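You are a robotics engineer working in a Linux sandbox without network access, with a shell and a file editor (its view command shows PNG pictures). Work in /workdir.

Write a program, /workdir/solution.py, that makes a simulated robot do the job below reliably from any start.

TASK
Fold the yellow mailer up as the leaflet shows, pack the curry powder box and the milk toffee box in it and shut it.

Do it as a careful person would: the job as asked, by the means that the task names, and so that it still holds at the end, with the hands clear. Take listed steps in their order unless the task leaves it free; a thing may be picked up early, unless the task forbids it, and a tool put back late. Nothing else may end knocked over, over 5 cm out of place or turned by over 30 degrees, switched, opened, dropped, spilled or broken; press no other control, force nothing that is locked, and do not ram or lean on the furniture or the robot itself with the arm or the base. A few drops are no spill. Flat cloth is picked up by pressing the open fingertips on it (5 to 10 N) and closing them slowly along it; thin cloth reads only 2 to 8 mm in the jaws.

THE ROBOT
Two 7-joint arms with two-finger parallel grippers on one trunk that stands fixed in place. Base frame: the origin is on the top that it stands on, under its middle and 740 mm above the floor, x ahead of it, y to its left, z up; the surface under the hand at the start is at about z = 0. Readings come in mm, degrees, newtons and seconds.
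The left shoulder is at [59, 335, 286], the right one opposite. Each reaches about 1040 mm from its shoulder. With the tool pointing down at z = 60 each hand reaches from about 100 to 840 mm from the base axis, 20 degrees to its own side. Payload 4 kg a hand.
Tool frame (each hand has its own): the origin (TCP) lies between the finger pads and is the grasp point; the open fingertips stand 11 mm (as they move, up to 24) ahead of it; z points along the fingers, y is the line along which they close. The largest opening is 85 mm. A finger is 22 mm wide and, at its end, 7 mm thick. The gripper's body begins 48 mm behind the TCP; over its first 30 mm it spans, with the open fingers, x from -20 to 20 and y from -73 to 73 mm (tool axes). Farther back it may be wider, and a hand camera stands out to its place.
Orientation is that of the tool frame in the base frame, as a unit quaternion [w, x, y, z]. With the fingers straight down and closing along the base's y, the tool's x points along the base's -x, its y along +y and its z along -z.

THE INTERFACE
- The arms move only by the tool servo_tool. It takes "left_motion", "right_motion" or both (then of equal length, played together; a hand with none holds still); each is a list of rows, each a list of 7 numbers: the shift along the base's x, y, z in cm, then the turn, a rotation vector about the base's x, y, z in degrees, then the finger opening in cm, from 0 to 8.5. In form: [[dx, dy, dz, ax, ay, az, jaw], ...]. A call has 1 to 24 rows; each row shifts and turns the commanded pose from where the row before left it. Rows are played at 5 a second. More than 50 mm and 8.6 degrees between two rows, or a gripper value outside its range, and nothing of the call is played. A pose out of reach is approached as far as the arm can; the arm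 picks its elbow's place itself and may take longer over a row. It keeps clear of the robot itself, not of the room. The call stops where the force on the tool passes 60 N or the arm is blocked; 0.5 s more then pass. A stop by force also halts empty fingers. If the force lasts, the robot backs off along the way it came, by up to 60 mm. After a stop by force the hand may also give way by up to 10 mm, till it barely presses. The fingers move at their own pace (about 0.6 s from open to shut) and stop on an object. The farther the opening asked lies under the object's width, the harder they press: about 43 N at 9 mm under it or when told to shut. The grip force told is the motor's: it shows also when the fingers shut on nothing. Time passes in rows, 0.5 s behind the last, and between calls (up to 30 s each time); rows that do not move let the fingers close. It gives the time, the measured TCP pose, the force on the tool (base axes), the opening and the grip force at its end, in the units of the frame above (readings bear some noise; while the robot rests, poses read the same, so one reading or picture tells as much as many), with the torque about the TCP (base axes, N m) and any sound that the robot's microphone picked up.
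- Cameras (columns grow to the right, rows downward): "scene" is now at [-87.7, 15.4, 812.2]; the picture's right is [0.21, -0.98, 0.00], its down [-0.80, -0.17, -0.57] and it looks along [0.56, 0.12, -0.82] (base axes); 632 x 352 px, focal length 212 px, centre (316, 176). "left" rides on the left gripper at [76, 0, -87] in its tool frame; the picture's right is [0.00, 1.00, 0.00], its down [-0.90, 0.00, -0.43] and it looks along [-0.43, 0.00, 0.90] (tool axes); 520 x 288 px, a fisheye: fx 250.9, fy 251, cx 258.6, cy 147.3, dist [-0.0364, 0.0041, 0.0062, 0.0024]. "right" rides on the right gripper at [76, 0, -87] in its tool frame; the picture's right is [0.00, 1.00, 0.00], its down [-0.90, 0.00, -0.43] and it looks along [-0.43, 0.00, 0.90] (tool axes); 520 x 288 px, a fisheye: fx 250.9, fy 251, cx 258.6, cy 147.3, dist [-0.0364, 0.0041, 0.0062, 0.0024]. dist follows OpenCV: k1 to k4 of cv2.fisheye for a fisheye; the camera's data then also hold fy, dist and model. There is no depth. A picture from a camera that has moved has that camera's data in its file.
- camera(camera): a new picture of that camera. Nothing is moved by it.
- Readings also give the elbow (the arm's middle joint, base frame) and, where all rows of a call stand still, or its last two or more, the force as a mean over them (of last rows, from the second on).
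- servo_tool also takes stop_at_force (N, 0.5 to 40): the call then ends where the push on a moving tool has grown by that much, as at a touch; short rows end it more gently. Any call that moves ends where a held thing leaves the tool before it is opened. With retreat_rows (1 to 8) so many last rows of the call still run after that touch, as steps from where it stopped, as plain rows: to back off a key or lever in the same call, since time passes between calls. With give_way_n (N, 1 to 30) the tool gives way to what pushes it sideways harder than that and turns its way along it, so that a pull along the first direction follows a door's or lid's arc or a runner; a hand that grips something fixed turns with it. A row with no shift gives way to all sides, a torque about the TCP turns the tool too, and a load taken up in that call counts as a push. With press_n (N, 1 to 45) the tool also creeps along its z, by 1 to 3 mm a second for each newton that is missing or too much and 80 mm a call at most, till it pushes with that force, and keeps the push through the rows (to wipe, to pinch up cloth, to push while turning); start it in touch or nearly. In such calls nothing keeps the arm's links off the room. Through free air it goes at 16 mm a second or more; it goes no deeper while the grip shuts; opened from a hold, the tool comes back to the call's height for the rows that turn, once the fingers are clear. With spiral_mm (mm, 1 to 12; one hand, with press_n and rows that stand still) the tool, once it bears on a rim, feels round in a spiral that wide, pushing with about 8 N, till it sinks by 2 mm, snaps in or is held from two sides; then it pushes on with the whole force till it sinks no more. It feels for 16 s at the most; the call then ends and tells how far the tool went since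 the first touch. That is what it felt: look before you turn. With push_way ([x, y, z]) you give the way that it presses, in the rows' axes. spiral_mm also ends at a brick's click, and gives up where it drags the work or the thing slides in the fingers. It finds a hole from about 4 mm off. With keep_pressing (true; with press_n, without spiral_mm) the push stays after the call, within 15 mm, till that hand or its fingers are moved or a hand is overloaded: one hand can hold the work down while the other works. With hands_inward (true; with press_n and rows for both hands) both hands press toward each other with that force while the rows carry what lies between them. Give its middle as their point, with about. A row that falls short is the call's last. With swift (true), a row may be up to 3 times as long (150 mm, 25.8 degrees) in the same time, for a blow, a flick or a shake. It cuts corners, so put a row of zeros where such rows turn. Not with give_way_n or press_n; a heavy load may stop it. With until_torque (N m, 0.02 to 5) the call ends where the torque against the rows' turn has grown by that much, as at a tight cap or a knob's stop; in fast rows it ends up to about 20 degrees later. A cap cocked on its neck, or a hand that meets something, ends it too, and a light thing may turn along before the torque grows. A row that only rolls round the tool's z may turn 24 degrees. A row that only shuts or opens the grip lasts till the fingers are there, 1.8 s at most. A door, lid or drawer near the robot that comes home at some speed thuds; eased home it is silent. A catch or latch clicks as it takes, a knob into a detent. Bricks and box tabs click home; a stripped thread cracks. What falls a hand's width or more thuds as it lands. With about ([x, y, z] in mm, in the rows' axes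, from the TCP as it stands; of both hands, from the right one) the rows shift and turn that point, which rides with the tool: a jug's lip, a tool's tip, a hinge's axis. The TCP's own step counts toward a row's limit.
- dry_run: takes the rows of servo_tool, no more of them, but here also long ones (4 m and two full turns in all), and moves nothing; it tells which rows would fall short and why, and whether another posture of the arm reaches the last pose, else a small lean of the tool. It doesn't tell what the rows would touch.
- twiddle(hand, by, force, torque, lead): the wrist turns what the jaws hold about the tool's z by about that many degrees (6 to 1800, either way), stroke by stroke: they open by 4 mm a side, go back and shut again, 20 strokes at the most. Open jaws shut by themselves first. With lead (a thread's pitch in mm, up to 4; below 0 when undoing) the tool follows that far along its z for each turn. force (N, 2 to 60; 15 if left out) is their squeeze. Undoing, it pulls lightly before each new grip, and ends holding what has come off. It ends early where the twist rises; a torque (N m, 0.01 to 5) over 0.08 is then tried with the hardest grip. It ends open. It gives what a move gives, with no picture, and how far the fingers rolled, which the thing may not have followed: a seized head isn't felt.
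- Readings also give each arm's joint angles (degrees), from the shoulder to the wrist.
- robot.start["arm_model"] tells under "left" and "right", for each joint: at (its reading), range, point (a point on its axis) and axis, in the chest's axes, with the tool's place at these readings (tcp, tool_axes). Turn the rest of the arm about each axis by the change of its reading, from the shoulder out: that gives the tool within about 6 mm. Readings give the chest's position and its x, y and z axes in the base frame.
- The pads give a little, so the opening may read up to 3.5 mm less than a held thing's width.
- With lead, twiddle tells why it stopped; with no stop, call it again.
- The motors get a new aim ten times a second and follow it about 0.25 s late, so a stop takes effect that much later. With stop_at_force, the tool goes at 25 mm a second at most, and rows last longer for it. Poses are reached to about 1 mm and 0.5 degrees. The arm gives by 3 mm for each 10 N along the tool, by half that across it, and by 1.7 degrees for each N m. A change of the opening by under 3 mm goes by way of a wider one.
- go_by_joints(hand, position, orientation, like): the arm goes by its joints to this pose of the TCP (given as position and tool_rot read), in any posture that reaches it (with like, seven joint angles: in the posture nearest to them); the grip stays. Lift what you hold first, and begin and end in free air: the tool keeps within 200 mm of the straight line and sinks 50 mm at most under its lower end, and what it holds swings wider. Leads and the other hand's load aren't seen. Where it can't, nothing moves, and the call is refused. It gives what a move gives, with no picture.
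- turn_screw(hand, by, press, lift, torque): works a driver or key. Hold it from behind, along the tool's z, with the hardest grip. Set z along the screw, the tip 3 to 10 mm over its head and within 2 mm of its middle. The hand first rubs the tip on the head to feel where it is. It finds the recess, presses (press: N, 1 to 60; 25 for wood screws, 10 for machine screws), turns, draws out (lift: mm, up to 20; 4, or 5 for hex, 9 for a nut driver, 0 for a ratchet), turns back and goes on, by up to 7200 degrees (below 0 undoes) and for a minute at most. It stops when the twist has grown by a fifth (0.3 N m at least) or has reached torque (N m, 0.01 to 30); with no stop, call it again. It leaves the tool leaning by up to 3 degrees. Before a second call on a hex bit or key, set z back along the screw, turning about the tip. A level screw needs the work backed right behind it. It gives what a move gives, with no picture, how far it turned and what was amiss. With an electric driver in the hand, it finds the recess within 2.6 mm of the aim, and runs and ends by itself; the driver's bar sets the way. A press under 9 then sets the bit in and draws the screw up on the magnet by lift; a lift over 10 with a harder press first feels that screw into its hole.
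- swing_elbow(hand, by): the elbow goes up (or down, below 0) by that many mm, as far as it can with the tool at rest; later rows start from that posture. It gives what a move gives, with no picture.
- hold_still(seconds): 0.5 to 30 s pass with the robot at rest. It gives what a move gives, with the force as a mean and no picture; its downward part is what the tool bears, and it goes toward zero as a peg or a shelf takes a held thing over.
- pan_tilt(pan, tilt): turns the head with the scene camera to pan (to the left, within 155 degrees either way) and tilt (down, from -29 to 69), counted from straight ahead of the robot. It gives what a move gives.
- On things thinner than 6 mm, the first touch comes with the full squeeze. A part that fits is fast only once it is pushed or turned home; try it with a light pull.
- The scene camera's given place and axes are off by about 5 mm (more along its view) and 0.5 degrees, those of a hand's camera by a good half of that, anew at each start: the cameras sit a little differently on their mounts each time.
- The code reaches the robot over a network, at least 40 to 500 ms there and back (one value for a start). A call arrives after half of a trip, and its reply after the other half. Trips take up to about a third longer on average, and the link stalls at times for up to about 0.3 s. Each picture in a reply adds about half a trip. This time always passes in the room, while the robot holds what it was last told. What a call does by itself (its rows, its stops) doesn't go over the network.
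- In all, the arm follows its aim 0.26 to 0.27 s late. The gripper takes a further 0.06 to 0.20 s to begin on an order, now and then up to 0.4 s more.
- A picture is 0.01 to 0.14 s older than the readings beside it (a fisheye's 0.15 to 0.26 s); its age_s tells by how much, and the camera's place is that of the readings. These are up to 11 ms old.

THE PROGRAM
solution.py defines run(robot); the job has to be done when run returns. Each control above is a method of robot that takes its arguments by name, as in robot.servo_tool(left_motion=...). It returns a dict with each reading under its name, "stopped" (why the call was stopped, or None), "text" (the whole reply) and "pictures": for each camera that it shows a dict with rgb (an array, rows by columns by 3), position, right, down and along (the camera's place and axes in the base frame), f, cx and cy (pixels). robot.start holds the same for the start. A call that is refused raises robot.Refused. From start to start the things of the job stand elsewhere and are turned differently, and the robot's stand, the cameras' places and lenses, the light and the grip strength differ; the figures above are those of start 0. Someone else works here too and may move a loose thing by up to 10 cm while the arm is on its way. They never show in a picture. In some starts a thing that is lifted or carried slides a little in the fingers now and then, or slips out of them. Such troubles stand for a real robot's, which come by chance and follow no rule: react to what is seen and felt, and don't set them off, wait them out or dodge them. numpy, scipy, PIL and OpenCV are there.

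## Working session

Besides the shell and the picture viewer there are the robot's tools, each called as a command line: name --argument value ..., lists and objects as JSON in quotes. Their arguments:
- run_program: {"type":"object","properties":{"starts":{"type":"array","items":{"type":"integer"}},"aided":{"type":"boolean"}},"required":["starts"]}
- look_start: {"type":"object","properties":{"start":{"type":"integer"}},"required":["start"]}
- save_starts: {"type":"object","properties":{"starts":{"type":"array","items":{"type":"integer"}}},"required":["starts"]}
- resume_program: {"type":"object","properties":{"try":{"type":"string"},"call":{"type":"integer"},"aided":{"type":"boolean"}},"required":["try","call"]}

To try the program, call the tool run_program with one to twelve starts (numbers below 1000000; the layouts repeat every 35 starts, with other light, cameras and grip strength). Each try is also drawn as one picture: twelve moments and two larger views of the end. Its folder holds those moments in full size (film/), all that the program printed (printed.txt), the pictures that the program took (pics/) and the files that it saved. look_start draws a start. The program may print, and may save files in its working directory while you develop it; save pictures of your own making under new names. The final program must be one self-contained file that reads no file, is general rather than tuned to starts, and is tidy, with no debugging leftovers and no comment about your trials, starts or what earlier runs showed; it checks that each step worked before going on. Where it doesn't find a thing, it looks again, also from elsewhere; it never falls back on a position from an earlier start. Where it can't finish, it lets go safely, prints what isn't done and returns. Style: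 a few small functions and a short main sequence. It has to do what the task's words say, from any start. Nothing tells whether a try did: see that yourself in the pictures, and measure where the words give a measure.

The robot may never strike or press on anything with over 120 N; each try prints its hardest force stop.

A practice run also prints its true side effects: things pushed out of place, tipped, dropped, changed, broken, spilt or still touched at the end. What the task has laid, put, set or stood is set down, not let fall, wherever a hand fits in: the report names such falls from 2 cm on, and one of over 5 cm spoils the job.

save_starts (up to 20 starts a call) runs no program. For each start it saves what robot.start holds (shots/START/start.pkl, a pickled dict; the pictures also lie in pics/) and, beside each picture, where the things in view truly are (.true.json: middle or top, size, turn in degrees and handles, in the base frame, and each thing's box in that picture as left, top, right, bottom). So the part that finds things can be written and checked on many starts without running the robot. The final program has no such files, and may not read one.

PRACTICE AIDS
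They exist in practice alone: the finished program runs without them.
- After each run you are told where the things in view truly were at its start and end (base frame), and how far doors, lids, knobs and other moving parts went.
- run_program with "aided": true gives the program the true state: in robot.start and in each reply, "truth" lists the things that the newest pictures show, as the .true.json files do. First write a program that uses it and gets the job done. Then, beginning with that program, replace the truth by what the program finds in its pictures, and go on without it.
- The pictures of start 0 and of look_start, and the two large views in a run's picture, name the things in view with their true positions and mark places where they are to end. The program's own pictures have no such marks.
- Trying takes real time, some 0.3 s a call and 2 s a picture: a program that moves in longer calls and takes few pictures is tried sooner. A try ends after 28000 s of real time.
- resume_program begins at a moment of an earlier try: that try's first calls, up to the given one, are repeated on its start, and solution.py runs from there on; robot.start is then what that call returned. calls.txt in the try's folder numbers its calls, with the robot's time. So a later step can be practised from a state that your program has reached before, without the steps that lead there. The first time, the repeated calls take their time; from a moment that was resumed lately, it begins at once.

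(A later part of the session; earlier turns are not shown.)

```bash
cd /workdir; cat src/p2_room.py src/p4_hand.py
```

```text
# ---------------------------------------------------------------- pictures and the room

def project(picture, points):
    """Pixel positions of points; those behind the camera land far outside."""
    local = (points - picture['position']) @ np.array([picture['right'], picture['down'], picture['along']]).T
    aside = norm(local[..., :2]) + 1e-9
    angle = np.minimum(np.arctan2(aside, local[..., 2]), 1.5)
    if picture.get('model') == 'fisheye':
        radius = angle * np.polyval([*picture['dist'][::-1], 1], angle ** 2)
    else:
        radius = np.tan(angle)
    focal = vec(picture['f'], picture.get('fy', picture['f']))
    return local[..., :2] * (radius / aside)[..., None] * focal + (picture['cx'], picture['cy'])


def sample(image, pixels, outside=np.nan):
    """The image's values at these pixel positions."""
    rows = np.reshape(pixels, (-1, pixels.shape[-2], 2)).astype(np.float32)
    values = cv2.remap(image.astype(np.float32), rows, None, cv2.INTER_LINEAR, borderValue=(outside,) * 4)
    return values.reshape(pixels.shape[:-1] + image.shape[2:])


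def with_colours(picture, camera):
    """The picture with its yellowness and redness, which change little with the light; NaN outside the lens."""
    r, g, b = cv2.GaussianBlur(picture['rgb'].astype(np.float32), (0, 0), 0.7).transpose(2, 0, 1)
    rows, columns = np.indices(r.shape)
    dark = np.hypot(columns - picture['cx'], rows - picture['cy']) > (255 if 'dist' in picture else 999)
    blind = np.where(dark, np.nan, 0).astype(np.float32)
    return dict(picture, camera=camera, position=np.array(picture['position'], float), bright=r + g + b + blind,
                yellow=(g - b) / (g + b + 10) + blind, red=(r - g) / (r + g + 10) + blind)


CELL = 10
CORNER = vec(-400, -900, 0)
GROUND = CORNER + CELL * np.stack([*np.indices((146, 181)), np.zeros((146, 181))], -1)
TALL = 290  # what is taken for the height of things whose top can't be told
POSTS = [(0, 0, 58, 60), (10, 0, 50, 160), (-45, 0, 62, 900), (60, 330, 56, 340), (60, -330, 56, 340)]
YELLOW = 0.36


def lookup(grid, points):
    """A ground grid's values at these points."""
    index = np.rint((points[..., :grid.ndim] - CORNER[:grid.ndim]) / CELL).astype(int)
    return grid[tuple(np.moveaxis(np.clip(index, 0, np.array(grid.shape) - 1), -1, 0))]


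def bare_wood(picture, known):
    """Pixels that show the table top or the card: those that join, in like colour, ground cells known to be such."""
    pixels = project(picture, GROUND)
    redness = sample(picture['red'], pixels)[known]
    if np.isfinite(redness).sum() < 150:
        return np.zeros(picture['red'].shape, bool)
    excess = picture['red'] - np.nanpercentile(redness, 65)
    labels, count = ndimage.label(ndimage.binary_opening((excess > -0.05) & (excess < 0.08), iterations=2))
    on_known = ndimage.map_coordinates(labels, pixels[known].T[::-1], order=0)
    return (labels > 0) & (np.bincount(on_known, minlength=count + 1) > 15)[labels]


def map_room(pictures, goods):
    """The table is the hull of the wood; a thing on it may reach up to where a picture sees wood through it."""
    near = (GROUND[..., 0] > 70) & (norm(GROUND) < 280)
    seen = sum(sample(bare_wood(p, near), project(p, GROUND), 0) > 0.5 for p in pictures if p['camera'] == 'scene')
    labels = ndimage.label(ndimage.binary_opening(seen > 0, iterations=2))[0]
    known = labels == np.bincount(labels[near & (labels > 0)]).argmax()
    hull = cv2.convexHull(cv2.findNonZero(known.astype(np.uint8)))
    table = cv2.fillConvexPoly(np.zeros(known.shape, np.uint8), hull, 1) > 0
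    heights = np.where(ndimage.binary_erosion(table, iterations=2), TALL, 0)
    for picture in pictures:
        wood, eye = bare_wood(picture, known), picture['position']
        for z in range(0, int(min(TALL, eye[2] - 30)), CELL):
            points = GROUND[heights > z] + z * Z
            on_table = lookup(table, eye + (points - eye) * eye[2] / (eye[2] - z))
            through = on_table & (sample(wood, project(picture, points), 0) > 0.5)
            heights[heights > z] = np.where(through, z, heights[heights > z])
    for place in goods:
        heights[norm(GROUND[..., :2] - place[:2]) < 80] = 0
    return Room(table, ndimage.grey_opening(heights, 2))


class Room:
    """Distances to the table's edge, to the things on it and to the robot's posts."""

    def __init__(self, table, heights):
        self.table, self.heights = table, heights
        self.inside = CELL * (ndimage.distance_transform_edt(table) - ndimage.distance_transform_edt(~table))
        things, everything = heights > 0, heights.copy()
        for x, y, radius, top in POSTS:
            off = norm(GROUND[..., :2] - (x, y))
            things &= off > radius + 18
            everything[off < radius] = np.maximum(everything[off < radius], top)
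        self.from_things = CELL * (ndimage.distance_transform_edt(~things) - 0.5)
        solid = everything[..., None] > CELL * np.arange(75)
        self.from_all = CELL * (ndimage.distance_transform_edt(~solid) - ndimage.distance_transform_edt(solid) - 0.5)


# ---------------------------------------------------------------- moving a hand

def room_slack(room, centres, berth):
    """The room that an arm's balls have left to the things about and to the table."""
    free = (lookup(room.from_all, centres[..., :-3, :]) - RADII[:-3]).min(-1) - berth
    return np.minimum(free, (centres[..., 2:, 2] - RADII[2:]).min(-1) + 5)


def clearance(room, hand, poses):
    """The balls of an arm in these base frame poses, the room left to its joints and to things, and its twist."""
    centres, slack, twist = arm_balls(hand, poses)
    return centres, np.minimum(slack, room_slack(room, centres, 4)), twist


def find_route(hand, joints, ends, slacks, margin):
    """Four postures that lead from joints, at the first of two poses, to the other, and by how much that is too tight."""
    goal = posture(hand, ends[1:])[0]
    steps = np.sin(np.linspace(0, np.pi / 2, 16))[:, None] ** 2
    jaws = np.repeat([ends[0, 6], ends[:, 6].max(), ends[1, 6]], len(steps))[:, None]

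    def judge(vias):
        knots = np.insert(vias, (0, 2), (joints, goal), axis=1)
        legs = np.diff(knots, axis=1)
        way = (knots[:, :3, None] + legs[:, :, None] * steps).reshape(len(vias), -1, 7)
        centres = balls_on(hand, *limbs(hand, way), jaws)
        tips, slack = centres[..., :2, :].mean(-2), slacks(centres)
        wanted = np.minimum(*[slack[:, :1, i, None] + norm(tips - tips[0, i]) / 4 for i in (0, -1)]).clip(max=margin)
        length = 6 * np.abs(legs).max(-1).sum(-1) + norm(np.diff(tips, axis=1)).sum(-1) / 2
        return knots, (np.maximum(0, wanted - slack) ** 2).sum((0, 2)), length, (wanted.clip(max=0) - slack).max((0, 2))

    lifted = np.repeat(ends[None], 7, 0)
    lifted[..., 2] = np.maximum(lifted[..., 2], vec(0, 45, 110, 170, 240, 310, 380)[:, None])
    lifted = posture(hand, lifted.reshape(-1, 7)).reshape(-1, 2, 7)
    lifted = (joints, goal) + wrap(lifted - (joints, goal))
    vias = np.concatenate([lifted + t * (lifted[:, ::-1] - lifted) for t in (0, 0.15, 0.33)])
    random = np.random.default_rng(margin)
    for spread in (1, 1, 0.7, 0.5, 0.3, 1, 0.6, 0.3, 0.2, 0):
        knots, tight, length, shortfall = judge(vias.clip(*JOINT_RANGE))
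        order = np.argsort(tight + length)[:6]
        if tight[order[0]] < 150:
            break
        noise = random.normal(size=(90, 2, 7)) * vec(14, 12, 0, 16, 10, 10, 25) * spread
        noise[..., 5] -= noise[..., 1] + noise[..., 3]
        vias = np.r_[knots[order, 1:3], np.tile(knots[order, 1:3], (15, 1, 1)) + noise]
    return knots[order[0]], shortfall[order[0]]


def rows_through(path, step, degrees):
    """Poses along the path no farther apart than this, each with the index of the pose that it leads to."""
    rows = []
    for index, (a, b) in enumerate(zip(path, path[1:])):
        d = b - a
        shift = norm(d[:3]) + abs(tip_ahead(b[6]) - tip_ahead(a[6]))
        count = int(max(shift / step, (norm(d[3:5]) + abs(d[5])) / degrees)) + 1
        rows += [(a + d * i / count, b[6], index) for i in range(1, count + 1)]
    return rows


class Hand:
    """One arm. Poses and forces go in and out in the mailer's frame."""

    def __init__(self, job, name):
        self.job, self.name = job, name
        self.jaw = min(85, self.read('opening'))
        self.aim = self.measured()
        self.busy = False  # it holds the mailer
        self.loaded = False  # it carries a good

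    @property
    def other(self):
        return self.job.hands[OTHER[self.name]]

    def read(self, what):
        return np.array(self.job.reading[f'{self.name}_{what}'], float)

    def measured(self):
        w, *axis = self.read('tool_rot')
        return pose_of(self.read('position'), Rotation.from_quat([*axis, w]).as_matrix(), self.jaw)

    def pose(self):
        return placed(inverse(self.job.place), self.measured())

    def force(self):
        return placed((0, 0, -self.job.place[2]), self.read('ft_force'))

    def balls(self):
        tcp, R = tcp_of(self.measured())
        wrist = tcp - WRIST_TO_TCP * R[:, 2]
        return np.c_[balls_on(self.name, self.read('elbow'), wrist, R.T, self.read('opening')), RADII]

    def target(self):
        """The pose that the hand was last told; a free hand is simply taken to be there."""
        if norm(self.force()) < 2.5:
            self.aim = self.measured()
        return placed(inverse(self.job.place), self.aim)

    def move(self, *poses, step=40, **options):
        """Go through the poses in rows of at most step. Tells whether a touch that was asked for ended the move."""
        path = placed(self.job.place, np.array([self.target(), *poses]))
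        path[1:, 5] += 360 * np.round((path[0, 5] - path[1, 5]) / 360)
        rows = rows_through(path, step, 8)
        while rows:
            self.job.reading = reading = self.job.robot.servo_tool(**self.motion(rows[:24]), **options)
            stopped = reading['stopped'] or ''
            short = re.search(r'row (\d+): ([^;]*); short by ([\d.]+) mm and ([\d.]+)', reading['text'])
            last = short or re.search(r'row (\d+)', stopped)
            done = int(last[1]) if last else 24
            (self.aim, self.jaw, _), rows = rows[:done][-1], rows[done:]
            if stopped or short or options:
                self.aim = self.measured()
            if short and max(float(short[3]), float(short[4])) > 5:
                raise Trouble(f'the {self.name} hand fell short: {short[2]}')
            if stopped and 'left the tool' not in stopped:
                if 'stop_at_force' in options:
                    return True
                raise Trouble(f'the {self.name} arm was {stopped}')
            if rows and (stopped or short or options):
                rest = path[rows[0][2] + 1:]
                rest[:, 5] += 360 * np.round((self.aim[5] - rows[0][0][5]) / 360)
                path = np.r_[[self.aim], rest]
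                rows = rows_through(path, step, 8)
        return False

    def motion(self, rows):
        frames = [tcp_of(pose) for pose in (self.aim, *(row[0] for row in rows))]
        return {f'{self.name}_motion': [
            np.r_[(q - p) / 10, Rotation.from_matrix(S @ R.T).as_rotvec(degrees=True), row[1] / 10].tolist()
            for (p, R), (q, S), row in zip(frames, frames[1:], rows)]}

    def shift(self, by, **options):
        return self.move(self.target() + np.r_[by, 0, 0, 0, 0], **options)

    def grip(self, jaw, rows=3, **options):
        """Change the opening with the hand standing still."""
        tcp, R = tcp_of(self.target())
        self.move(*[pose_of(tcp, R, jaw)] * rows, **options)

    def check_grip(self, what):
        if self.read('opening') < 2:
            raise Trouble(f'the fingers missed {what}')

    def touch(self, depth, force=3):
        return self.shift(-depth * Z, step=5, stop_at_force=force)

    def press(self, force, jaw=None, rows=5, **options):
        self.grip(self.jaw if jaw is None else jaw, rows, press_n=force, push_way=DOWN, **options)

    def travel(self, goal):
        if not self.other.busy:
            self.other.park()
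        self.go(placed(self.job.place, goal))

    def go(self, goal):
        """Go to a base frame pose through free air, round the card, the other arm and the things in the room."""
        for margin in (20, 35, 50, 30, 65):
            postures, shortfall = find_route(self.name, self.read('joint angles'), np.array([self.measured(), goal]),
                                             self.route_slacks(), margin)
            try:
                if shortfall < 12:
                    return self.follow(postures, goal)
            except self.job.robot.Refused:
                continue
        raise Trouble(f'no free way for the {self.name} hand')

    def route_slacks(self):
        room, other = self.job.room, self.other.balls()
        card = cKDTree(placed(self.job.place, card_balls(self.job.folds)[:, :3]))
        radii = np.r_[RADII[:2] + 35 * self.loaded, RADII[2:]]

        def slacks(centres):
            tips = centres[..., :2, :].mean(-2)
            from_card = card.query(centres[..., :ON_HAND, :], distance_upper_bound=130)[0] - radii[:ON_HAND]
            low_over_table = np.minimum.reduce([lookup(room.inside, tips) - 40, lookup(room.from_things, tips) - 30,
                                                150 - tips[..., 2]])
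            return np.array([room_slack(room, centres, 25), tips[..., 2] - 35, from_card.min(-1).clip(max=99),
                             gap(centres[..., :-1, :], radii[:-1], other) - ARM_MARGIN,
                             np.where(self.loaded, low_over_table, 99)])
        return slacks

    def follow(self, postures, goal):
        """Go through the postures in short swings. The fingers open after the first leg or shut before the last."""
        for leg, (start, end) in enumerate(zip(postures, postures[1:])):
            if leg == (1 if goal[6] > self.jaw else 2) and abs(goal[6] - self.jaw) > 1:
                self.grip(goal[6], 1)
            count = int(np.ceil((np.abs(end - start) / (70, 30, 70, 50, 70, 70, 400)).max() - 0.03))
            for joints in np.linspace(start, end, count + 1)[1:None if leg < 2 else -1]:
                _, wrist, axes = limbs(self.name, joints)
                self.swing(wrist + WRIST_TO_TCP * axes[2], axes.T, joints)
        self.swing(*tcp_of(goal), postures[-1])

    def swing(self, tcp, R, joints):
        self.job.reading = self.job.robot.go_by_joints(
            hand=self.name, position=tcp.tolist(), orientation=np.roll(Rotation.from_matrix(R).as_quat(), 1).tolist(),
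            like=joints.tolist())
        self.aim = self.measured()
        if self.job.reading['stopped']:
            raise Trouble(f"the {self.name} arm was {self.job.reading['stopped']}")

    def park(self):
        """Go home; where the other hand is in the way, that goes first."""
        if norm(self.measured()[:3] - home(self.name)[:3]) > 20:
            try:
                self.go(home(self.name))
            except Trouble:
                self.other.go(home(self.other.name))
                self.go(home(self.name))

    def let_go(self):
        """Open the fingers if they hold something, and lift them clear."""
        if self.read('opening') > self.jaw + 1.5:
            self.grip(min(85, self.read('opening') + 24))
        if self.busy or self.pose()[2] < 70:
            try:
                self.shift(6 * Z)
                self.shift(max(20, 85 - self.pose()[2]) * Z)
            except Trouble:
                above = self.measured() + 60 * UP
                self.swing(*tcp_of(above), self.read('joint angles').clip(*JOINT_RANGE))
        self.busy = self.loaded = False
```

```bash
cd /workdir; cat src/p5_plan.py src/p6_steps.py
```

```text
# ---------------------------------------------------------------- where to work

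PARKED = {hand: np.c_[arm_balls(hand, home(hand))[0], RADII] for hand in HANDS}
ARM_MARGIN = 22  # the robot keeps its arms this far apart
BASE_CORNERS = vec((80, 45, 0), (-80, 45, 0), (80, -45, 0), (-80, -45, 0))
GRID_STEP = vec(20, 20, 15)
GRID = vec(-40, -540, 0) + GRID_STEP * np.moveaxis(np.indices((36, 56, 24)), 0, -1)
NEIGHBOURS = [n for n in itertools.product((-1, 0, 1), repeat=3) if any(n)]
TOO_TIGHT, MOVE_COST = 3000, 120

Station = namedtuple('Station', 'cost place part worker')
Scene = namedtuple('Scene', 'hold strokes')


def shortage(slack):
    return 2 * np.maximum(0, 15 - slack) ** 2


def mirrored(poses, s):
    """Poses laid out for side +1, for side s."""
    return np.array(poses, float) * (s, 1, 1, s, 1, s, 1) + (0, 0, 0, 0, 0, 90 * (1 - s), 0)


class Stroke:
    """The ways, each a row of poses and with its cost, in which a hand can do the same thing."""

    def __init__(self, ways, cost, avoid=None, presses=False):
        self.ways, self.presses = ways, presses
        self.keys = ways[:, np.unique(np.linspace(0, ways.shape[1] - 1, 4).round().astype(int))]
        self.cost = np.array(cost, float)
        if avoid is not None:
            hand = arm_balls('left', self.keys)[0][..., 2:ON_HAND, :]
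            self.cost += shortage(np.array([gap(h, RADII[2:ON_HAND], avoid) for h in hand]) + 8).max(-1) / 2

    def own_cost(self, room, hand, place):
        centres, slack, twist = clearance(room, hand, placed(place, self.keys))
        twist = np.unwrap(twist, period=360)
        if self.presses:
            slack = np.minimum(slack, lookup(room.inside, centres[..., :2, :]).min(-1) - 20)
        slack = np.minimum(slack, 2 * (165 - np.abs(twist)))
        return self.cost + (shortage(slack) + np.maximum(0, np.abs(twist) - 125) ** 2 / 4).max(-1), centres

    def best(self, room, hand, place, others):
        """The way that keeps clear best: its cost, its cost without the other arm, its poses, the arm's balls."""
        own, centres = self.own_cost(room, hand, place)
        few = np.argsort(own)[:50]
        cost = own[few] + shortage(gap(centres[few], RADII, others) - ARM_MARGIN).max(-1)
        i = few[cost.argmin()]
        return cost.min(), own[i], self.ways[i], np.concatenate([np.c_[c, RADII] for c in centres[i]])

    def reach_cost(self, hand, places):
        """A quick lower bound of the cost at many places."""
        wrists = self.keys[..., :3] - (WRIST_TO_TCP + tip_ahead(self.keys[..., 6:])) * tool_axes(self.keys)[2]
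        wrists, few = np.unique(wrists.round(), axis=0, return_index=True)
        shoulder = np.c_[spun(SHOULDER[hand][:2] - places[:, :2], -places[:, 2]), np.full(len(places), 286)]
        reach = np.sqrt(dot(wrists, wrists)[..., None] + dot(shoulder, shoulder) - 2 * wrists @ shoulder.T)
        return shortage(np.minimum(reach - 252, 722 - reach)).max(1).min(0)


def stroke(s, poses, turns=(0,), give=(0, 0), **options):
    """A stroke for side s, whose camera may be turned by turns and whose lean may differ by up to give."""
    steps = [np.arange(-g, g + 1, 10 if g > 15 else 5) for g in give]
    changes = np.array([(0, 0, 0, x, y, t, 0) for t in turns for x in steps[0] for y in steps[1]], float)
    size = norm(changes[:, 3:5] / (np.array(give) + 1))
    return Stroke(mirrored(poses + changes[size <= 1, None], s), 150 * size[size <= 1] ** 2, **options)


def arrange(room, scenes, worker, place, limit=np.inf):
    """The cost of doing these scenes at a place, and the poses chosen for their holds and strokes."""
    total, ways = 0, []
    for hold, strokes in scenes:
        others = PARKED[OTHER[worker]]
        chosen = [s.best(room, worker, place, others) for s in strokes]
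        if hold and total + sum(c[1] for c in chosen) < limit:
            busy = np.concatenate([c[3] for c in chosen]) if chosen else PARKED[worker]
            _, cost, way, others = hold.best(room, OTHER[worker], place, busy)
            total, ways = total + cost, ways + [way]
            if total < limit:
                chosen = [s.best(room, worker, place, others) for s in strokes]
        total, ways = total + sum(c[0] for c in chosen), ways + [c[2] for c in chosen]
        if total >= limit:
            break
    return total, ways


def card_slack(room, places, points):
    """How much room the card has at each of the places. Flat parts pass under the robot's posts."""
    slack = lookup(room.inside, placed(places[:, None], BASE_CORNERS)).min(-1)
    middle, (c, s) = places * (1, 1, 0), heading(places[:, 2]).T
    axes = np.array([np.c_[c, s, 0 * c], np.c_[-s, c, 0 * c], Z + 0 * middle])
    for point in points:
        field = room.from_things if point[2] < 6 else room.from_all
        slack = np.minimum(slack, lookup(field, middle + np.tensordot(point, axes, 1)))
    return slack


def mover(folds, turning=False):
    """The hold by which the mailer is slid: a pinch of its front wall, or fingertips on the flat blank.

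    Pressed on its large base the blank hardly turns; pressed on a small panel it does."""
    if folds['front'] > 50:
        return stroke(1, [at(0, -51.5, 30)], (0, 180), (20, 0))
    holds = [at(0, 10, 3, camera=camera, jaw=70) for camera in ANY_WAY]
    holds += [at(185 * s, 0, 3, camera=camera, jaw=62) for s in SIDES for camera in (0, 180) if turning]
    return Stroke(np.array(holds)[:, None], [400 * turning * (hold[0] == 0) for hold in holds], presses=True)


def spread_costs(room, place, folds):
    """A grid of places, and what it costs to slide the mailer from place to each of them."""
    start = np.rint((place - GRID[0, 0, 0]) / GRID_STEP).astype(int) % GRID.shape[:3]
    places = GRID + place - GRID[tuple(start)]
    slack = np.full(GRID.shape[:3], -99.0)
    slack[1:-1, 1:-1] = card_slack(room, places[1:-1, 1:-1].reshape(-1, 3), card_rim(folds)).reshape(34, 54, 24)
    free = slack > min(0, slack[tuple(start)]) - 6
    holds = [mover(folds).ways[:, 0].mean(0) * (1, 1, 1, 0, 0, 0, 1) + at(0, 0, 0, camera=turned) for turned in (0, 180)]
    hand_slack = [clearance(room, hand, placed(places[free], hold))[1] for hand in HANDS for hold in holds]
    toll = np.full(slack.shape, np.inf)
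    toll[free] = 1 + (shortage(slack[free] - 5) + shortage(np.max(hand_slack, 0))) / 100
    cost, old = np.full(slack.shape, np.inf), None
    cost[tuple(start)] = 0
    while not np.array_equal(cost, old):
        old = cost
        for n in NEIGHBOURS:
            cost = np.minimum(cost, np.roll(cost, n, (0, 1, 2)) + toll * norm(n * vec(7, 7, 12)))
    return places, cost


def find_path(room, start, goal, folds):
    """The places through which to slide the mailer."""
    places, cost = spread_costs(room, goal, folds)
    off = norm(places[..., :2] - start[:2]) + 2 * np.abs(wrap(places[..., 2] - start[2]))
    nodes = [np.unravel_index(np.argmin(cost + 50 * off), cost.shape)]
    while cost[nodes[-1]] > 0:
        around = [tuple(np.add(nodes[-1], n) % cost.shape) for n in NEIGHBOURS]
        nodes.append(min(around, key=cost.__getitem__))
    path = np.array([start, *(places[node] for node in nodes[1:]), goal][:max(2, len(nodes))])
    path[:, 2] = np.degrees(np.unwrap(np.radians(path[:, 2])))
    return path


def find_station(room, place, folds, layouts, hands, failed_at):
    """The cheapest place to slide the mailer to, part to work on and hand to do it."""
    def dislike(places):
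        return 200 * sum((norm(places[..., :2] - p[:2]) < 50) & (np.abs(wrap(places[..., 2] - p[2])) < 25) for p in failed_at)

    best = Station(TOO_TIGHT, None, None, None)
    for (part, (scenes, swept)), worker in itertools.product(layouts.items(), hands):
        cost = dislike(place) + shortage(card_slack(room, place[None], swept)[0])
        cost += arrange(room, scenes, worker, place, best.cost)[0]
        if cost < best.cost:
            best = Station(cost, place, part, worker)
    covered = folds['back'] + folds['lid'] > 115  # the lid keeps a hand from taking the front wall
    if best.cost < MOVE_COST + 50 or covered and best.place is not None:
        return best
    if covered:
        raise Trouble('there is no room for the hands')
    places, travel = spread_costs(room, place, folds)
    places, travel = places[travel < np.inf], travel[travel < np.inf]
    travel += MOVE_COST + dislike(places)
    bounds = {}
    for part, (scenes, swept) in layouts.items():
        standing = travel + shortage(card_slack(room, places, swept))
        for worker in hands:
            jobs = [(s, worker) for scene in scenes for s in scene.strokes]
            jobs += [(scene.hold, OTHER[worker]) for scene in scenes if scene.hold]
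            bounds[part, worker] = standing, standing + sum(s.reach_cost(hand, places) for s, hand in jobs)
    off = (places - place) / GRID_STEP
    wanted = (np.rint(off[:, :2]) % 2 == 0).all(-1)
    for _ in range(3):
        queue = [(bound[i], standing[i], i, key) for key, (standing, bound) in bounds.items()
                 for i in np.flatnonzero(wanted & (bound < best.cost))]
        for bound, standing, i, (part, worker) in sorted(queue, key=lambda item: item[0]):
            if bound < best.cost:
                cost = standing + arrange(room, layouts[part][0], worker, places[i], best.cost - standing)[0]
                if cost < best.cost:
                    best = Station(cost, places[i], part, worker)
        if best.place is None:
            raise Trouble('there is no place on the table with room for the hands')
        wanted = (norm(places[:, :2] - best.place[:2]) < 30) & (np.abs(wrap(places[:, 2] - best.place[2])) < 20)
        bounds = {(best.part, best.worker): bounds[best.part, best.worker]}
    return best


# ---------------------------------------------------------------- the folds
# Each step has a layout (its scenes, and the points that the card sweeps through) and a function that does it.


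def swept(folds, *changes):
    return np.unique(np.concatenate([card_rim({**folds, **change}) for change in ({}, *changes)]).round(), axis=0)


def with_jaw(pose, jaw):
    """The pose with another opening and the TCP where it is."""
    tcp, R = tcp_of(pose)
    return np.r_[tcp + tip_ahead(jaw) * R[:, 2], pose[3:6], jaw]


def behind_wall(angle, toward):
    """y and z of a fingertip that pushes the front (toward -1) or back wall to this angle."""
    y, z = spun(vec(48, -8), angle) if angle < 150 else spun(vec(52, -5), angle)
    return toward * (51.5 + y), HALF + z


def base_hold(s, folds, x, y=-8, *changes):
    standing = np.concatenate([card_balls({**folds, **change}) for change in ({}, *changes)])
    return stroke(s, [at(x, y, 3)], ANY_WAY, (30, 30), avoid=standing, presses=True)


def hold_down(hand, hold):
    """Pin the card to the table, then see where it has come to lie."""
    hand.travel(hold[0] + 14 * UP)
    if not hand.touch(30):
        raise Trouble('the card was not felt under the fingers')
    for force in (15, 30):
        hand.press(force, keep_pressing=True)
    hand.busy = True
    hand.job.look(hand.other)


def pinch_front(hand, pose):
    """Take the front wall between the fingers; pose is where they are with the wall upright."""
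    astride = with_jaw(pose, 50) + at(0, -40 * np.cos(np.radians(hand.job.folds['front'])), 0)
    hand.travel(astride + 45 * UP)
    hand.move(astride, *[pose] * 3)
    hand.check_grip('the front wall')
    hand.busy = True


def pry(hand, start, outward, force, radius, height):
    """Raise a flat flap on an arc: shut fingers push against its cut edge and lift it by friction."""
    hand.travel(start + 7 * UP)
    if hand.touch(11) or hand.force()[2] > 2:
        hand.shift(np.clip((hand.force()[2] - 4) / 4, -1.2, 2) * Z)
    else:
        hand.move(start)
    floor = hand.pose()[2]
    for _ in range(9):
        missing = force - hand.force() @ (outward - 0.4 * Z)
        if missing < force / 5:
            break
        hand.shift(-outward * np.clip(missing / 2.4, 0.7, 3.5))
    else:
        raise Trouble('the edge of the card was not felt')
    for i in range(24):
        risen = hand.pose()[2] - floor
        angle = np.arcsin(min(1, (risen + 3) / radius)) * (i > 0)
        out, up = np.cos(angle) * outward + np.sin(angle) * Z, np.cos(angle) * Z - np.sin(angle) * outward
        if risen > height or i > 1 and hand.force() @ out < 1:
            break
        hand.shift(6 * up - out * np.clip((force - hand.force() @ out) / 3, -2, 3) * (i > 0))
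    hand.shift(30 * outward + 7 * Z)
    if risen < 0.6 * height:
        raise Trouble('the edge of the card slipped off the fingers')


def front_layout(s, folds):
    edge = stroke(s, [at(25, -131, 1, camera=90), at(25, -90, 45, camera=90)], (0, 180))
    push = [at(25, -130, 6, 0, -20), at(25, -112, 8, 0, -20)]
    push += [at(25, *behind_wall(a, -1), 0, -20 if a < 60 else -10) for a in (35, 55, 80, 105, 125, 138, 148, 156, 164, 175)]
    hold = stroke(s, [at(-10, 22, 3, 0, 10)], ANY_WAY, (30, 30), presses=True)
    return [Scene(hold, [edge, stroke(s, push, (0, 180), (30, 10))])], swept(folds, {'front': 90})


def fold_front(job, s, hand, hold, edge, push):
    hold_down(hand.other, hold)
    if job.folds['front'] < 20:
        pry(hand, edge[0], -Y, 16, 61.5, 40)
        job.folds['front'] = 29
    hand.travel(push[0])
    hand.move(*push[1:], *[push[-1]] * 20, step=10)
    hand.shift(vec(0, -30, 55))
    job.folds.update({'front': 86, ('front ear', 1): -35, ('front ear', -1): -35})


def lid_layout(s, folds):
    edge = stroke(s, [at(0, 284, 1, camera=90), at(0, 250, 90, camera=90)], (0, 180))
    scoop = [at(0, y, z, 0, 25, jaw=50) for y, z in ((257, 16), (239, 16), (223, 38), (199, 75), (162, 113))]
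    pull = stroke(s, scoop + [at(0, 172, 105, 0, 25), at(0, 55, 172, 0, 5)], (0, 180), (10, 0))
    states = [{'back': 15, 'lid': 36}, {'back': 45, 'lid': 20}, {'back': 82, 'lid': 12}]
    return [Scene(base_hold(s, folds, 55, 8, states[2]), [edge, pull])], swept(folds, *states)


def lift_lid(job, s, hand, hold, edge, pull):
    """Get the lid's far edge between the fingers and pull it up, keeping it taut so that the back wall follows."""
    hold_down(hand.other, hold)
    if job.folds['back'] + job.folds['lid'] < 6:
        pry(hand, edge[0], Y, 12, 140, 85)
        job.folds['lid'] = 8
    hand.travel(pull[0])
    hand.move(*pull[1:5], *[pull[5]] * 4, step=12)
    hand.check_grip('the lid')
    pose, hinge = pull[5].copy(), vec(51.5, HALF)
    radius, angle = norm(pose[1:3] - hinge), bearing(pose[1:3] - hinge)
    while angle < 88 and radius < 210:
        tension = -hand.force()[1:] @ heading(angle)
        radius += np.clip((10 - tension) / 3, -2, 4 if tension < 3 else 2)
        angle += 3 if tension < 6 else 6
        pose[1:3], pose[4] = hinge + radius * heading(angle), min(25, 98 - angle)
        hand.move(pose, step=8)
    hand.grip(30)
    hand.shift(vec(0, 20, 45))
    job.folds.update(back=34, lid=16)


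def back_layout(s, folds):
    states = [{'back': angle} for angle in (60, 85, 115, 135, 150)]
    push = [at(35, y, z, 0, 25) for y, z in ((250, 14), (140, 14), (115, 20))]
    push += [at(35, *behind_wall(a, 1), 0, 25 if a < 100 else 15) for a in (55, 70, 90, 110, 125, 135, 143, 149, 156, 166)]
    hold = base_hold(s, folds, 122, -25, *states)
    return [Scene(hold, [stroke(s, push, (0, 90, 180), (30, 10))])], swept(folds, *states)


def fold_back(job, s, hand, hold, push):
    hold_down(hand.other, hold)
    hand.travel(push[0])
    hand.move(push[1], step=25)
    hand.move(*push[2:], *[push[-1]] * 20, step=10)
    hand.move(push[6], push[3], push[3] + at(0, 60, 20))
    job.folds.update(back=77, lid=16)


def ear_layout(ear, folds):
    name, s = ear
    if name == 'front ear':
        path = [at(122, -108, 25, 0, -25), at(122, -62, 25, 0, -25), at(117, -40, 25, 0, -25), at(105, -25, 25, 0, -20),
                at(91, -21, 25, 0, -12), at(75, -24, 26), at(60, -36, 27)]
        push = stroke(s, np.array(path) + at(0, 0, 0, camera=270), give=(10, 0), avoid=card_balls(folds, LID))
    else:
        path = [at(130, 115, 25, 25, 0, 55), at(126, 90, 25, 25, -5, 55), at(122, 68, 25, 22, -15, 45),
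                at(112, 42, 25, 15, -20, 20), at(92, 28, 25, 5, -20), at(70, 32, 25, 0, -20), at(57, 48, 25, 0, -20)]
        push = stroke(s, np.array(path) + at(0, 0, 0, camera=270), give=(10, 5), avoid=card_balls(folds, LID))
    return [Scene(base_hold(s, folds, -35), [push])], swept(folds, {'back': 55}, {'back': 90})


def fold_ear(job, ear, hand, hold, push):
    hold_down(hand.other, hold)
    hand.travel(push[0])
    hand.move(*push[1:], step=10)
    hand.shift(vec(0, 20 if ear[0] == 'front ear' else -15, 0))
    hand.shift(vec(10 * ear[1], 0, 55))
    job.folds[ear] = 80


def on_flap(outer, inner):
    """The pose of a pinch on the inner wall of side +1, with the walls' directions at these angles to the table."""
    x, z = (88.3, HALF) + 61.1 * heading(outer) + 6.6 * heading(0.38 * outer + 0.62 * inner) \
        + (28 - 0.6 * min(15, outer)) * heading(inner)
    return at(x, -5, z, 90 - inner, 0, 270)


def side_layout(s, folds):
    edge = stroke(s, [at(233, -25, 1), at(207, -25, 48)], (0, 180))
    scoop = [at(x, -5, z, 25, 0, 270, 50) for x, z in ((212, 16), (186, 16), (167, 34))]
    lift = [on_flap(a, np.interp(a, (3, 45, 87), (65, 80, 100))) for a in (3, 15, 30, 45, 60, 72, 80, 87)]
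    states = [{('outer', s): angle, ('inner', s): 25} for angle in (10, 45, 90)]
    return [Scene(base_hold(s, folds, -35), [edge, stroke(s, scoop + lift)])], swept(folds, *states)


def raise_side(job, s, hand, hold, edge, lift):
    hold_down(hand.other, hold)
    if job.folds['inner', s] < 9:
        pry(hand, edge[0], s * X, 8, 63, 46)
        job.folds['inner', s] = 13
    hand.travel(lift[0])
    hand.move(*lift[1:3], step=10)
    hand.grip(0, 4)
    hand.check_grip('the side flap')
    hand.move(*lift[3:], lift[-3], step=10)
    hand.grip(30)
    hand.shift(40 * Z)
    job.folds.update({('outer', s): 42, ('inner', s): 18})


def straddling(x, z, jaw, lean):
    """The pose astride side +1 that has the tip of the inner finger at x and z."""
    dx, dz = (jaw / 2 + 3.5) * heading(-lean)
    return at(x + dx, -3, z + dz, lean, -6, 270, jaw)


def locked(folds, s):
    return folds['outer', s] > 80 and folds['top', s] + folds['inner', s] > 165


def roll_layout(s, folds):
    outer = min(45, folds['outer', s])
    x, _, z = on_panel({**folds, ('outer', 1): outer, ('top', 1): 0, ('inner', 1): 18}, ('inner', 1), 215, 0)
    under = [(x + 20, z - 24), (88.3, HALF) + 97 * heading(outer + 10), (135, 87)]
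    over = [straddling(x, z, 55, min(25, z - 25)) for x, z in (*under, (108, 98), (72, 107), (58, 98), (51, 83))]
    over += [straddling(*p) for p in ((50, 72, 50, 25), (52, 62, 42, 20), (53, 52, 38, 14), (56, 44, 35, 7), (62, 35, 29, 0))]
    lock = [at(80, 10, 33, 0, -20, 270, 32), *(at(x, 26, 28, 0, -37, 270, jaw) for x, jaw in ((80, 32), (83, 22), (85, 14)))]
    strokes = [stroke(s, over), stroke(s, lock)]
    points = swept(folds, {('outer', s): 90})
    if locked(folds, -s):
        return [Scene(base_hold(s, folds, -35), strokes)], points
    return [Scene(ear_grip(s, folds, 'back'), strokes), Scene(ear_grip(s, folds, 'front'), [])], points


def ear_grip(s, folds, wall):
    """The stroke that takes the far ear of the front or back wall by its end, and turns the wall upright with it."""
    toward = 1 if wall == 'back' else -1
    poses = []
    for angle in np.linspace(folds[wall], 90, 4):
        y, z = spun(vec(2, 40), angle)
        poses.append(at(-85, toward * (51.5 + y), HALF + z, 0, -3, 270))
    astride = with_jaw(poses[0], 36) + at(-6, 0, 0)
    return stroke(s, [astride + 65 * UP, astride, *poses])


def stand_wall(hand, grip):
    hand.travel(grip[0])
    hand.move(grip[1], with_jaw(grip[2], 15) + (grip[1] - grip[2]) * at(0.3, 0, 0), *[grip[2]] * 4, step=15)
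    hand.check_grip('the ear')
    hand.move(*grip[3:], step=4)


def brace(job, hand, back_grip, front_grip):
    """Get both walls upright, or their ears would stand too high, and hold the box down by the back wall's far ear."""
    if job.folds['front'] < 83:
        stand_wall(hand, front_grip)
        job.folds['front'] = 86
        job.let_go()
    stand_wall(hand, back_grip)
    hand.press(18, keep_pressing=True)
    hand.busy = True
    job.folds['back'] = 88
    job.look(hand.other)
    if min(job.folds['front'], job.folds['back']) < 78:
        raise Trouble('the walls did not come upright')


def roll_side(job, s, hand, hold, over, lock, front_grip=None):
    """Roll the inner wall over the ears, then squeeze the double wall and press on it till the tab drops in."""
    if front_grip is None:
        hold_down(hand.other, hold)
    else:
        brace(job, hand.other, hold, front_grip)
    hand.travel(over[0])
    hand.move(*over[1:3], step=15)
    job.folds.update({('outer', s): 51, ('top', s): 30, ('inner', s): 75})
    if hand.move(*over[3:], step=8, stop_at_force=25):
        raise Trouble('the inner wall jammed')
    hand.move(*lock)
    hand.grip(4)
    hand.grip(12)
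    hand.touch(20, 8)
    for jaw in (12, 3, 11, 3, 14):
        hand.press(25, jaw, 6)
        if 'click' in job.reading['text']:
            break
    hand.shift(5 * Z)
    hand.grip(24)
    hand.shift(vec(0, -40, 70))
    job.folds.update({('outer', s): 90, ('top', s): 82, ('inner', s): 97, ('front ear', s): 90, ('back ear', s): 90})


def on_panel(folds, name, x, y, z=0):
    """Where a point of the flat blank is with these folds."""
    R, shift = panel_frames(folds)[name]
    return R @ vec(x, y, z) + shift


def front_hold(s, folds):
    return stroke(s, [at(-45, -51.5, 40, -15)], (0, 180), (20, 0), avoid=card_balls(folds, LID))


def wing_layout(s, folds):
    path = [at(*on_panel({**folds, ('wing', 1): angle}, ('wing', 1), 110, 140, -12), *20 * heading(90 - angle),
               np.clip(90 - angle, -75, 30)) for angle in (-20, 10, 35, 60, 85, 110, 135, 155, 168)]
    push = stroke(s, path, (-30, 0, 30), (10, 5), avoid=card_balls(folds, LID[:2]))
    return [Scene(front_hold(s, folds), [push])], swept(folds)


def bend_wing(job, s, hand, hold, push):
    pinch_front(hand.other, hold[0])
    job.look(hand)
    hand.travel(push[0])
    hand.move(*push[1:], step=10)
    hand.grip(0, 15)
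    hand.move(*push[-2:2:-1], step=10)
    hand.shift(vec(15 * s, 0, 80))
    job.folds['wing', s] = 88


def tuck_layout(s, folds):
    def pinch(lid, tuck, grip):
        state = {**folds, 'lid': lid, 'tuck': tuck}
        R = panel_frames(state)['tuck'][0] @ turn(90 * X) @ grip
        return pose_of(on_panel(state, 'tuck', 0, 237) - tip_ahead(0) * R[:, 2], R, 0)

    rest, swung = folds['lid'], 60 - folds['back']
    states = [*np.linspace((rest, folds['tuck']), (swung, 95), 7), (swung + 15, 75), (rest - 5, 55)]
    grips = [(aside, camera) for aside in (-30, -15, 0, 15, 30) for camera in (0, 180)]
    ways = np.array([[pinch(*state, turn(aside * Y) @ turn(camera * Z)) for state in states] for aside, camera in grips])
    ways[..., 5] = np.unwrap(ways[..., 5], period=360)
    bend = Stroke(ways, [aside ** 2 / 10 for aside, _ in grips])
    return [Scene(front_hold(s, folds), [bend])], swept(folds, {'lid': swung})


def bend_tuck(job, s, hand, hold, bend):
    pinch_front(hand.other, hold[0])
    job.look(hand)
    hand.travel(with_jaw(backed(bend[0], 45), 40))
    hand.move(with_jaw(bend[0], 40), *[bend[0]] * 4)
    hand.check_grip('the tuck flap')
    hand.move(*bend[1:], step=10)
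    hand.grip(30)
    hand.move(backed(hand.target(), 50))
    job.folds.update(tuck=53, lid=job.folds['lid'] - 10)


def backed(pose, by):
    """The pose drawn back along the fingers."""
    return pose - np.r_[by * tool_axes(pose)[2], 0, 0, 0, 0]


def over_ridge(back, rise, tuck, on_lid, on_tuck, loose=0):
    """The pose with one fingertip on the lid and one on the tuck flap, so far from their crease."""
    state = dict.fromkeys(CREASES, 0.0) | {'back': back, 'lid': 180 - rise - back, 'tuck': tuck}
    rear, front = on_panel(state, 'lid', 0, 212 - on_lid, -HALF - loose), on_panel(state, 'tuck', 0, 212 + on_tuck, -HALF)
    return at(*(rear + front) / 2, 0, -bearing((rear - front)[1:]), 0, norm(rear - front))


# While the lid comes down: its rise, the tuck flap's fold, and how far from their crease the fingers are on each.
SHUTTING = vec((7, 95, 58, 8), (14, 103, 58, 20), (20, 110, 57, 30), (26, 116, 55, 36), (32, 119, 52, 38), (39, 119, 46, 38),
               (50, 113, 36, 39), (65, 97, 24, 40), (78, 80, 14, 42))


def shut_layout(s, folds):
    rise = 180 - folds['back'] - folds['lid']
    tuck, on_lid, on_tuck = (np.interp(rise, SHUTTING[:, 0], column) for column in SHUTTING.T[1:])
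    path = [over_ridge(folds['back'], rise, min(tuck, folds['tuck'] + 10), min(on_lid, 30), on_tuck, 8),
            over_ridge(folds['back'], rise, tuck, on_lid, on_tuck)]
    path += [over_ridge(90, *key) for key in SHUTTING[::-1] if key[0] < rise - 3]
    close = stroke(s, [backed(path[0], 45)] + path, (0, 180), (10, 0))
    stop = stroke(s, [at(0, 66, 14, 0, 30)], ANY_WAY, (40, 20), avoid=card_balls(folds))
    return [Scene(stop, [close, stroke(s, [at(0, -25, 80)], ANY_WAY, (20, 20))])], swept(folds)


def shut_lid(job, s, hand, stop, close, press):
    """With one hand behind the box, bring the lid down with one finger while the other keeps the tuck flap folded."""
    hand.other.travel(stop[0] + at(0, 20, 10))
    hand.other.move(stop[0] - at(0, 3, 0), step=5)
    hand.other.busy = True
    job.look(hand)
    hand.travel(close[0])
    job.folds.update(back=90, lid=90, tuck=88)
    if hand.move(*close[1:], step=8, stop_at_force=15):
        raise Trouble('the lid jammed')
    hand.touch(10, 10)
    hand.grip(hand.jaw, 24)
    hand.shift(20 * Z)
    hand.travel(press[0])
    hand.touch(25, 12)
    hand.grip(0, 24)
    hand.shift(30 * Z)
```

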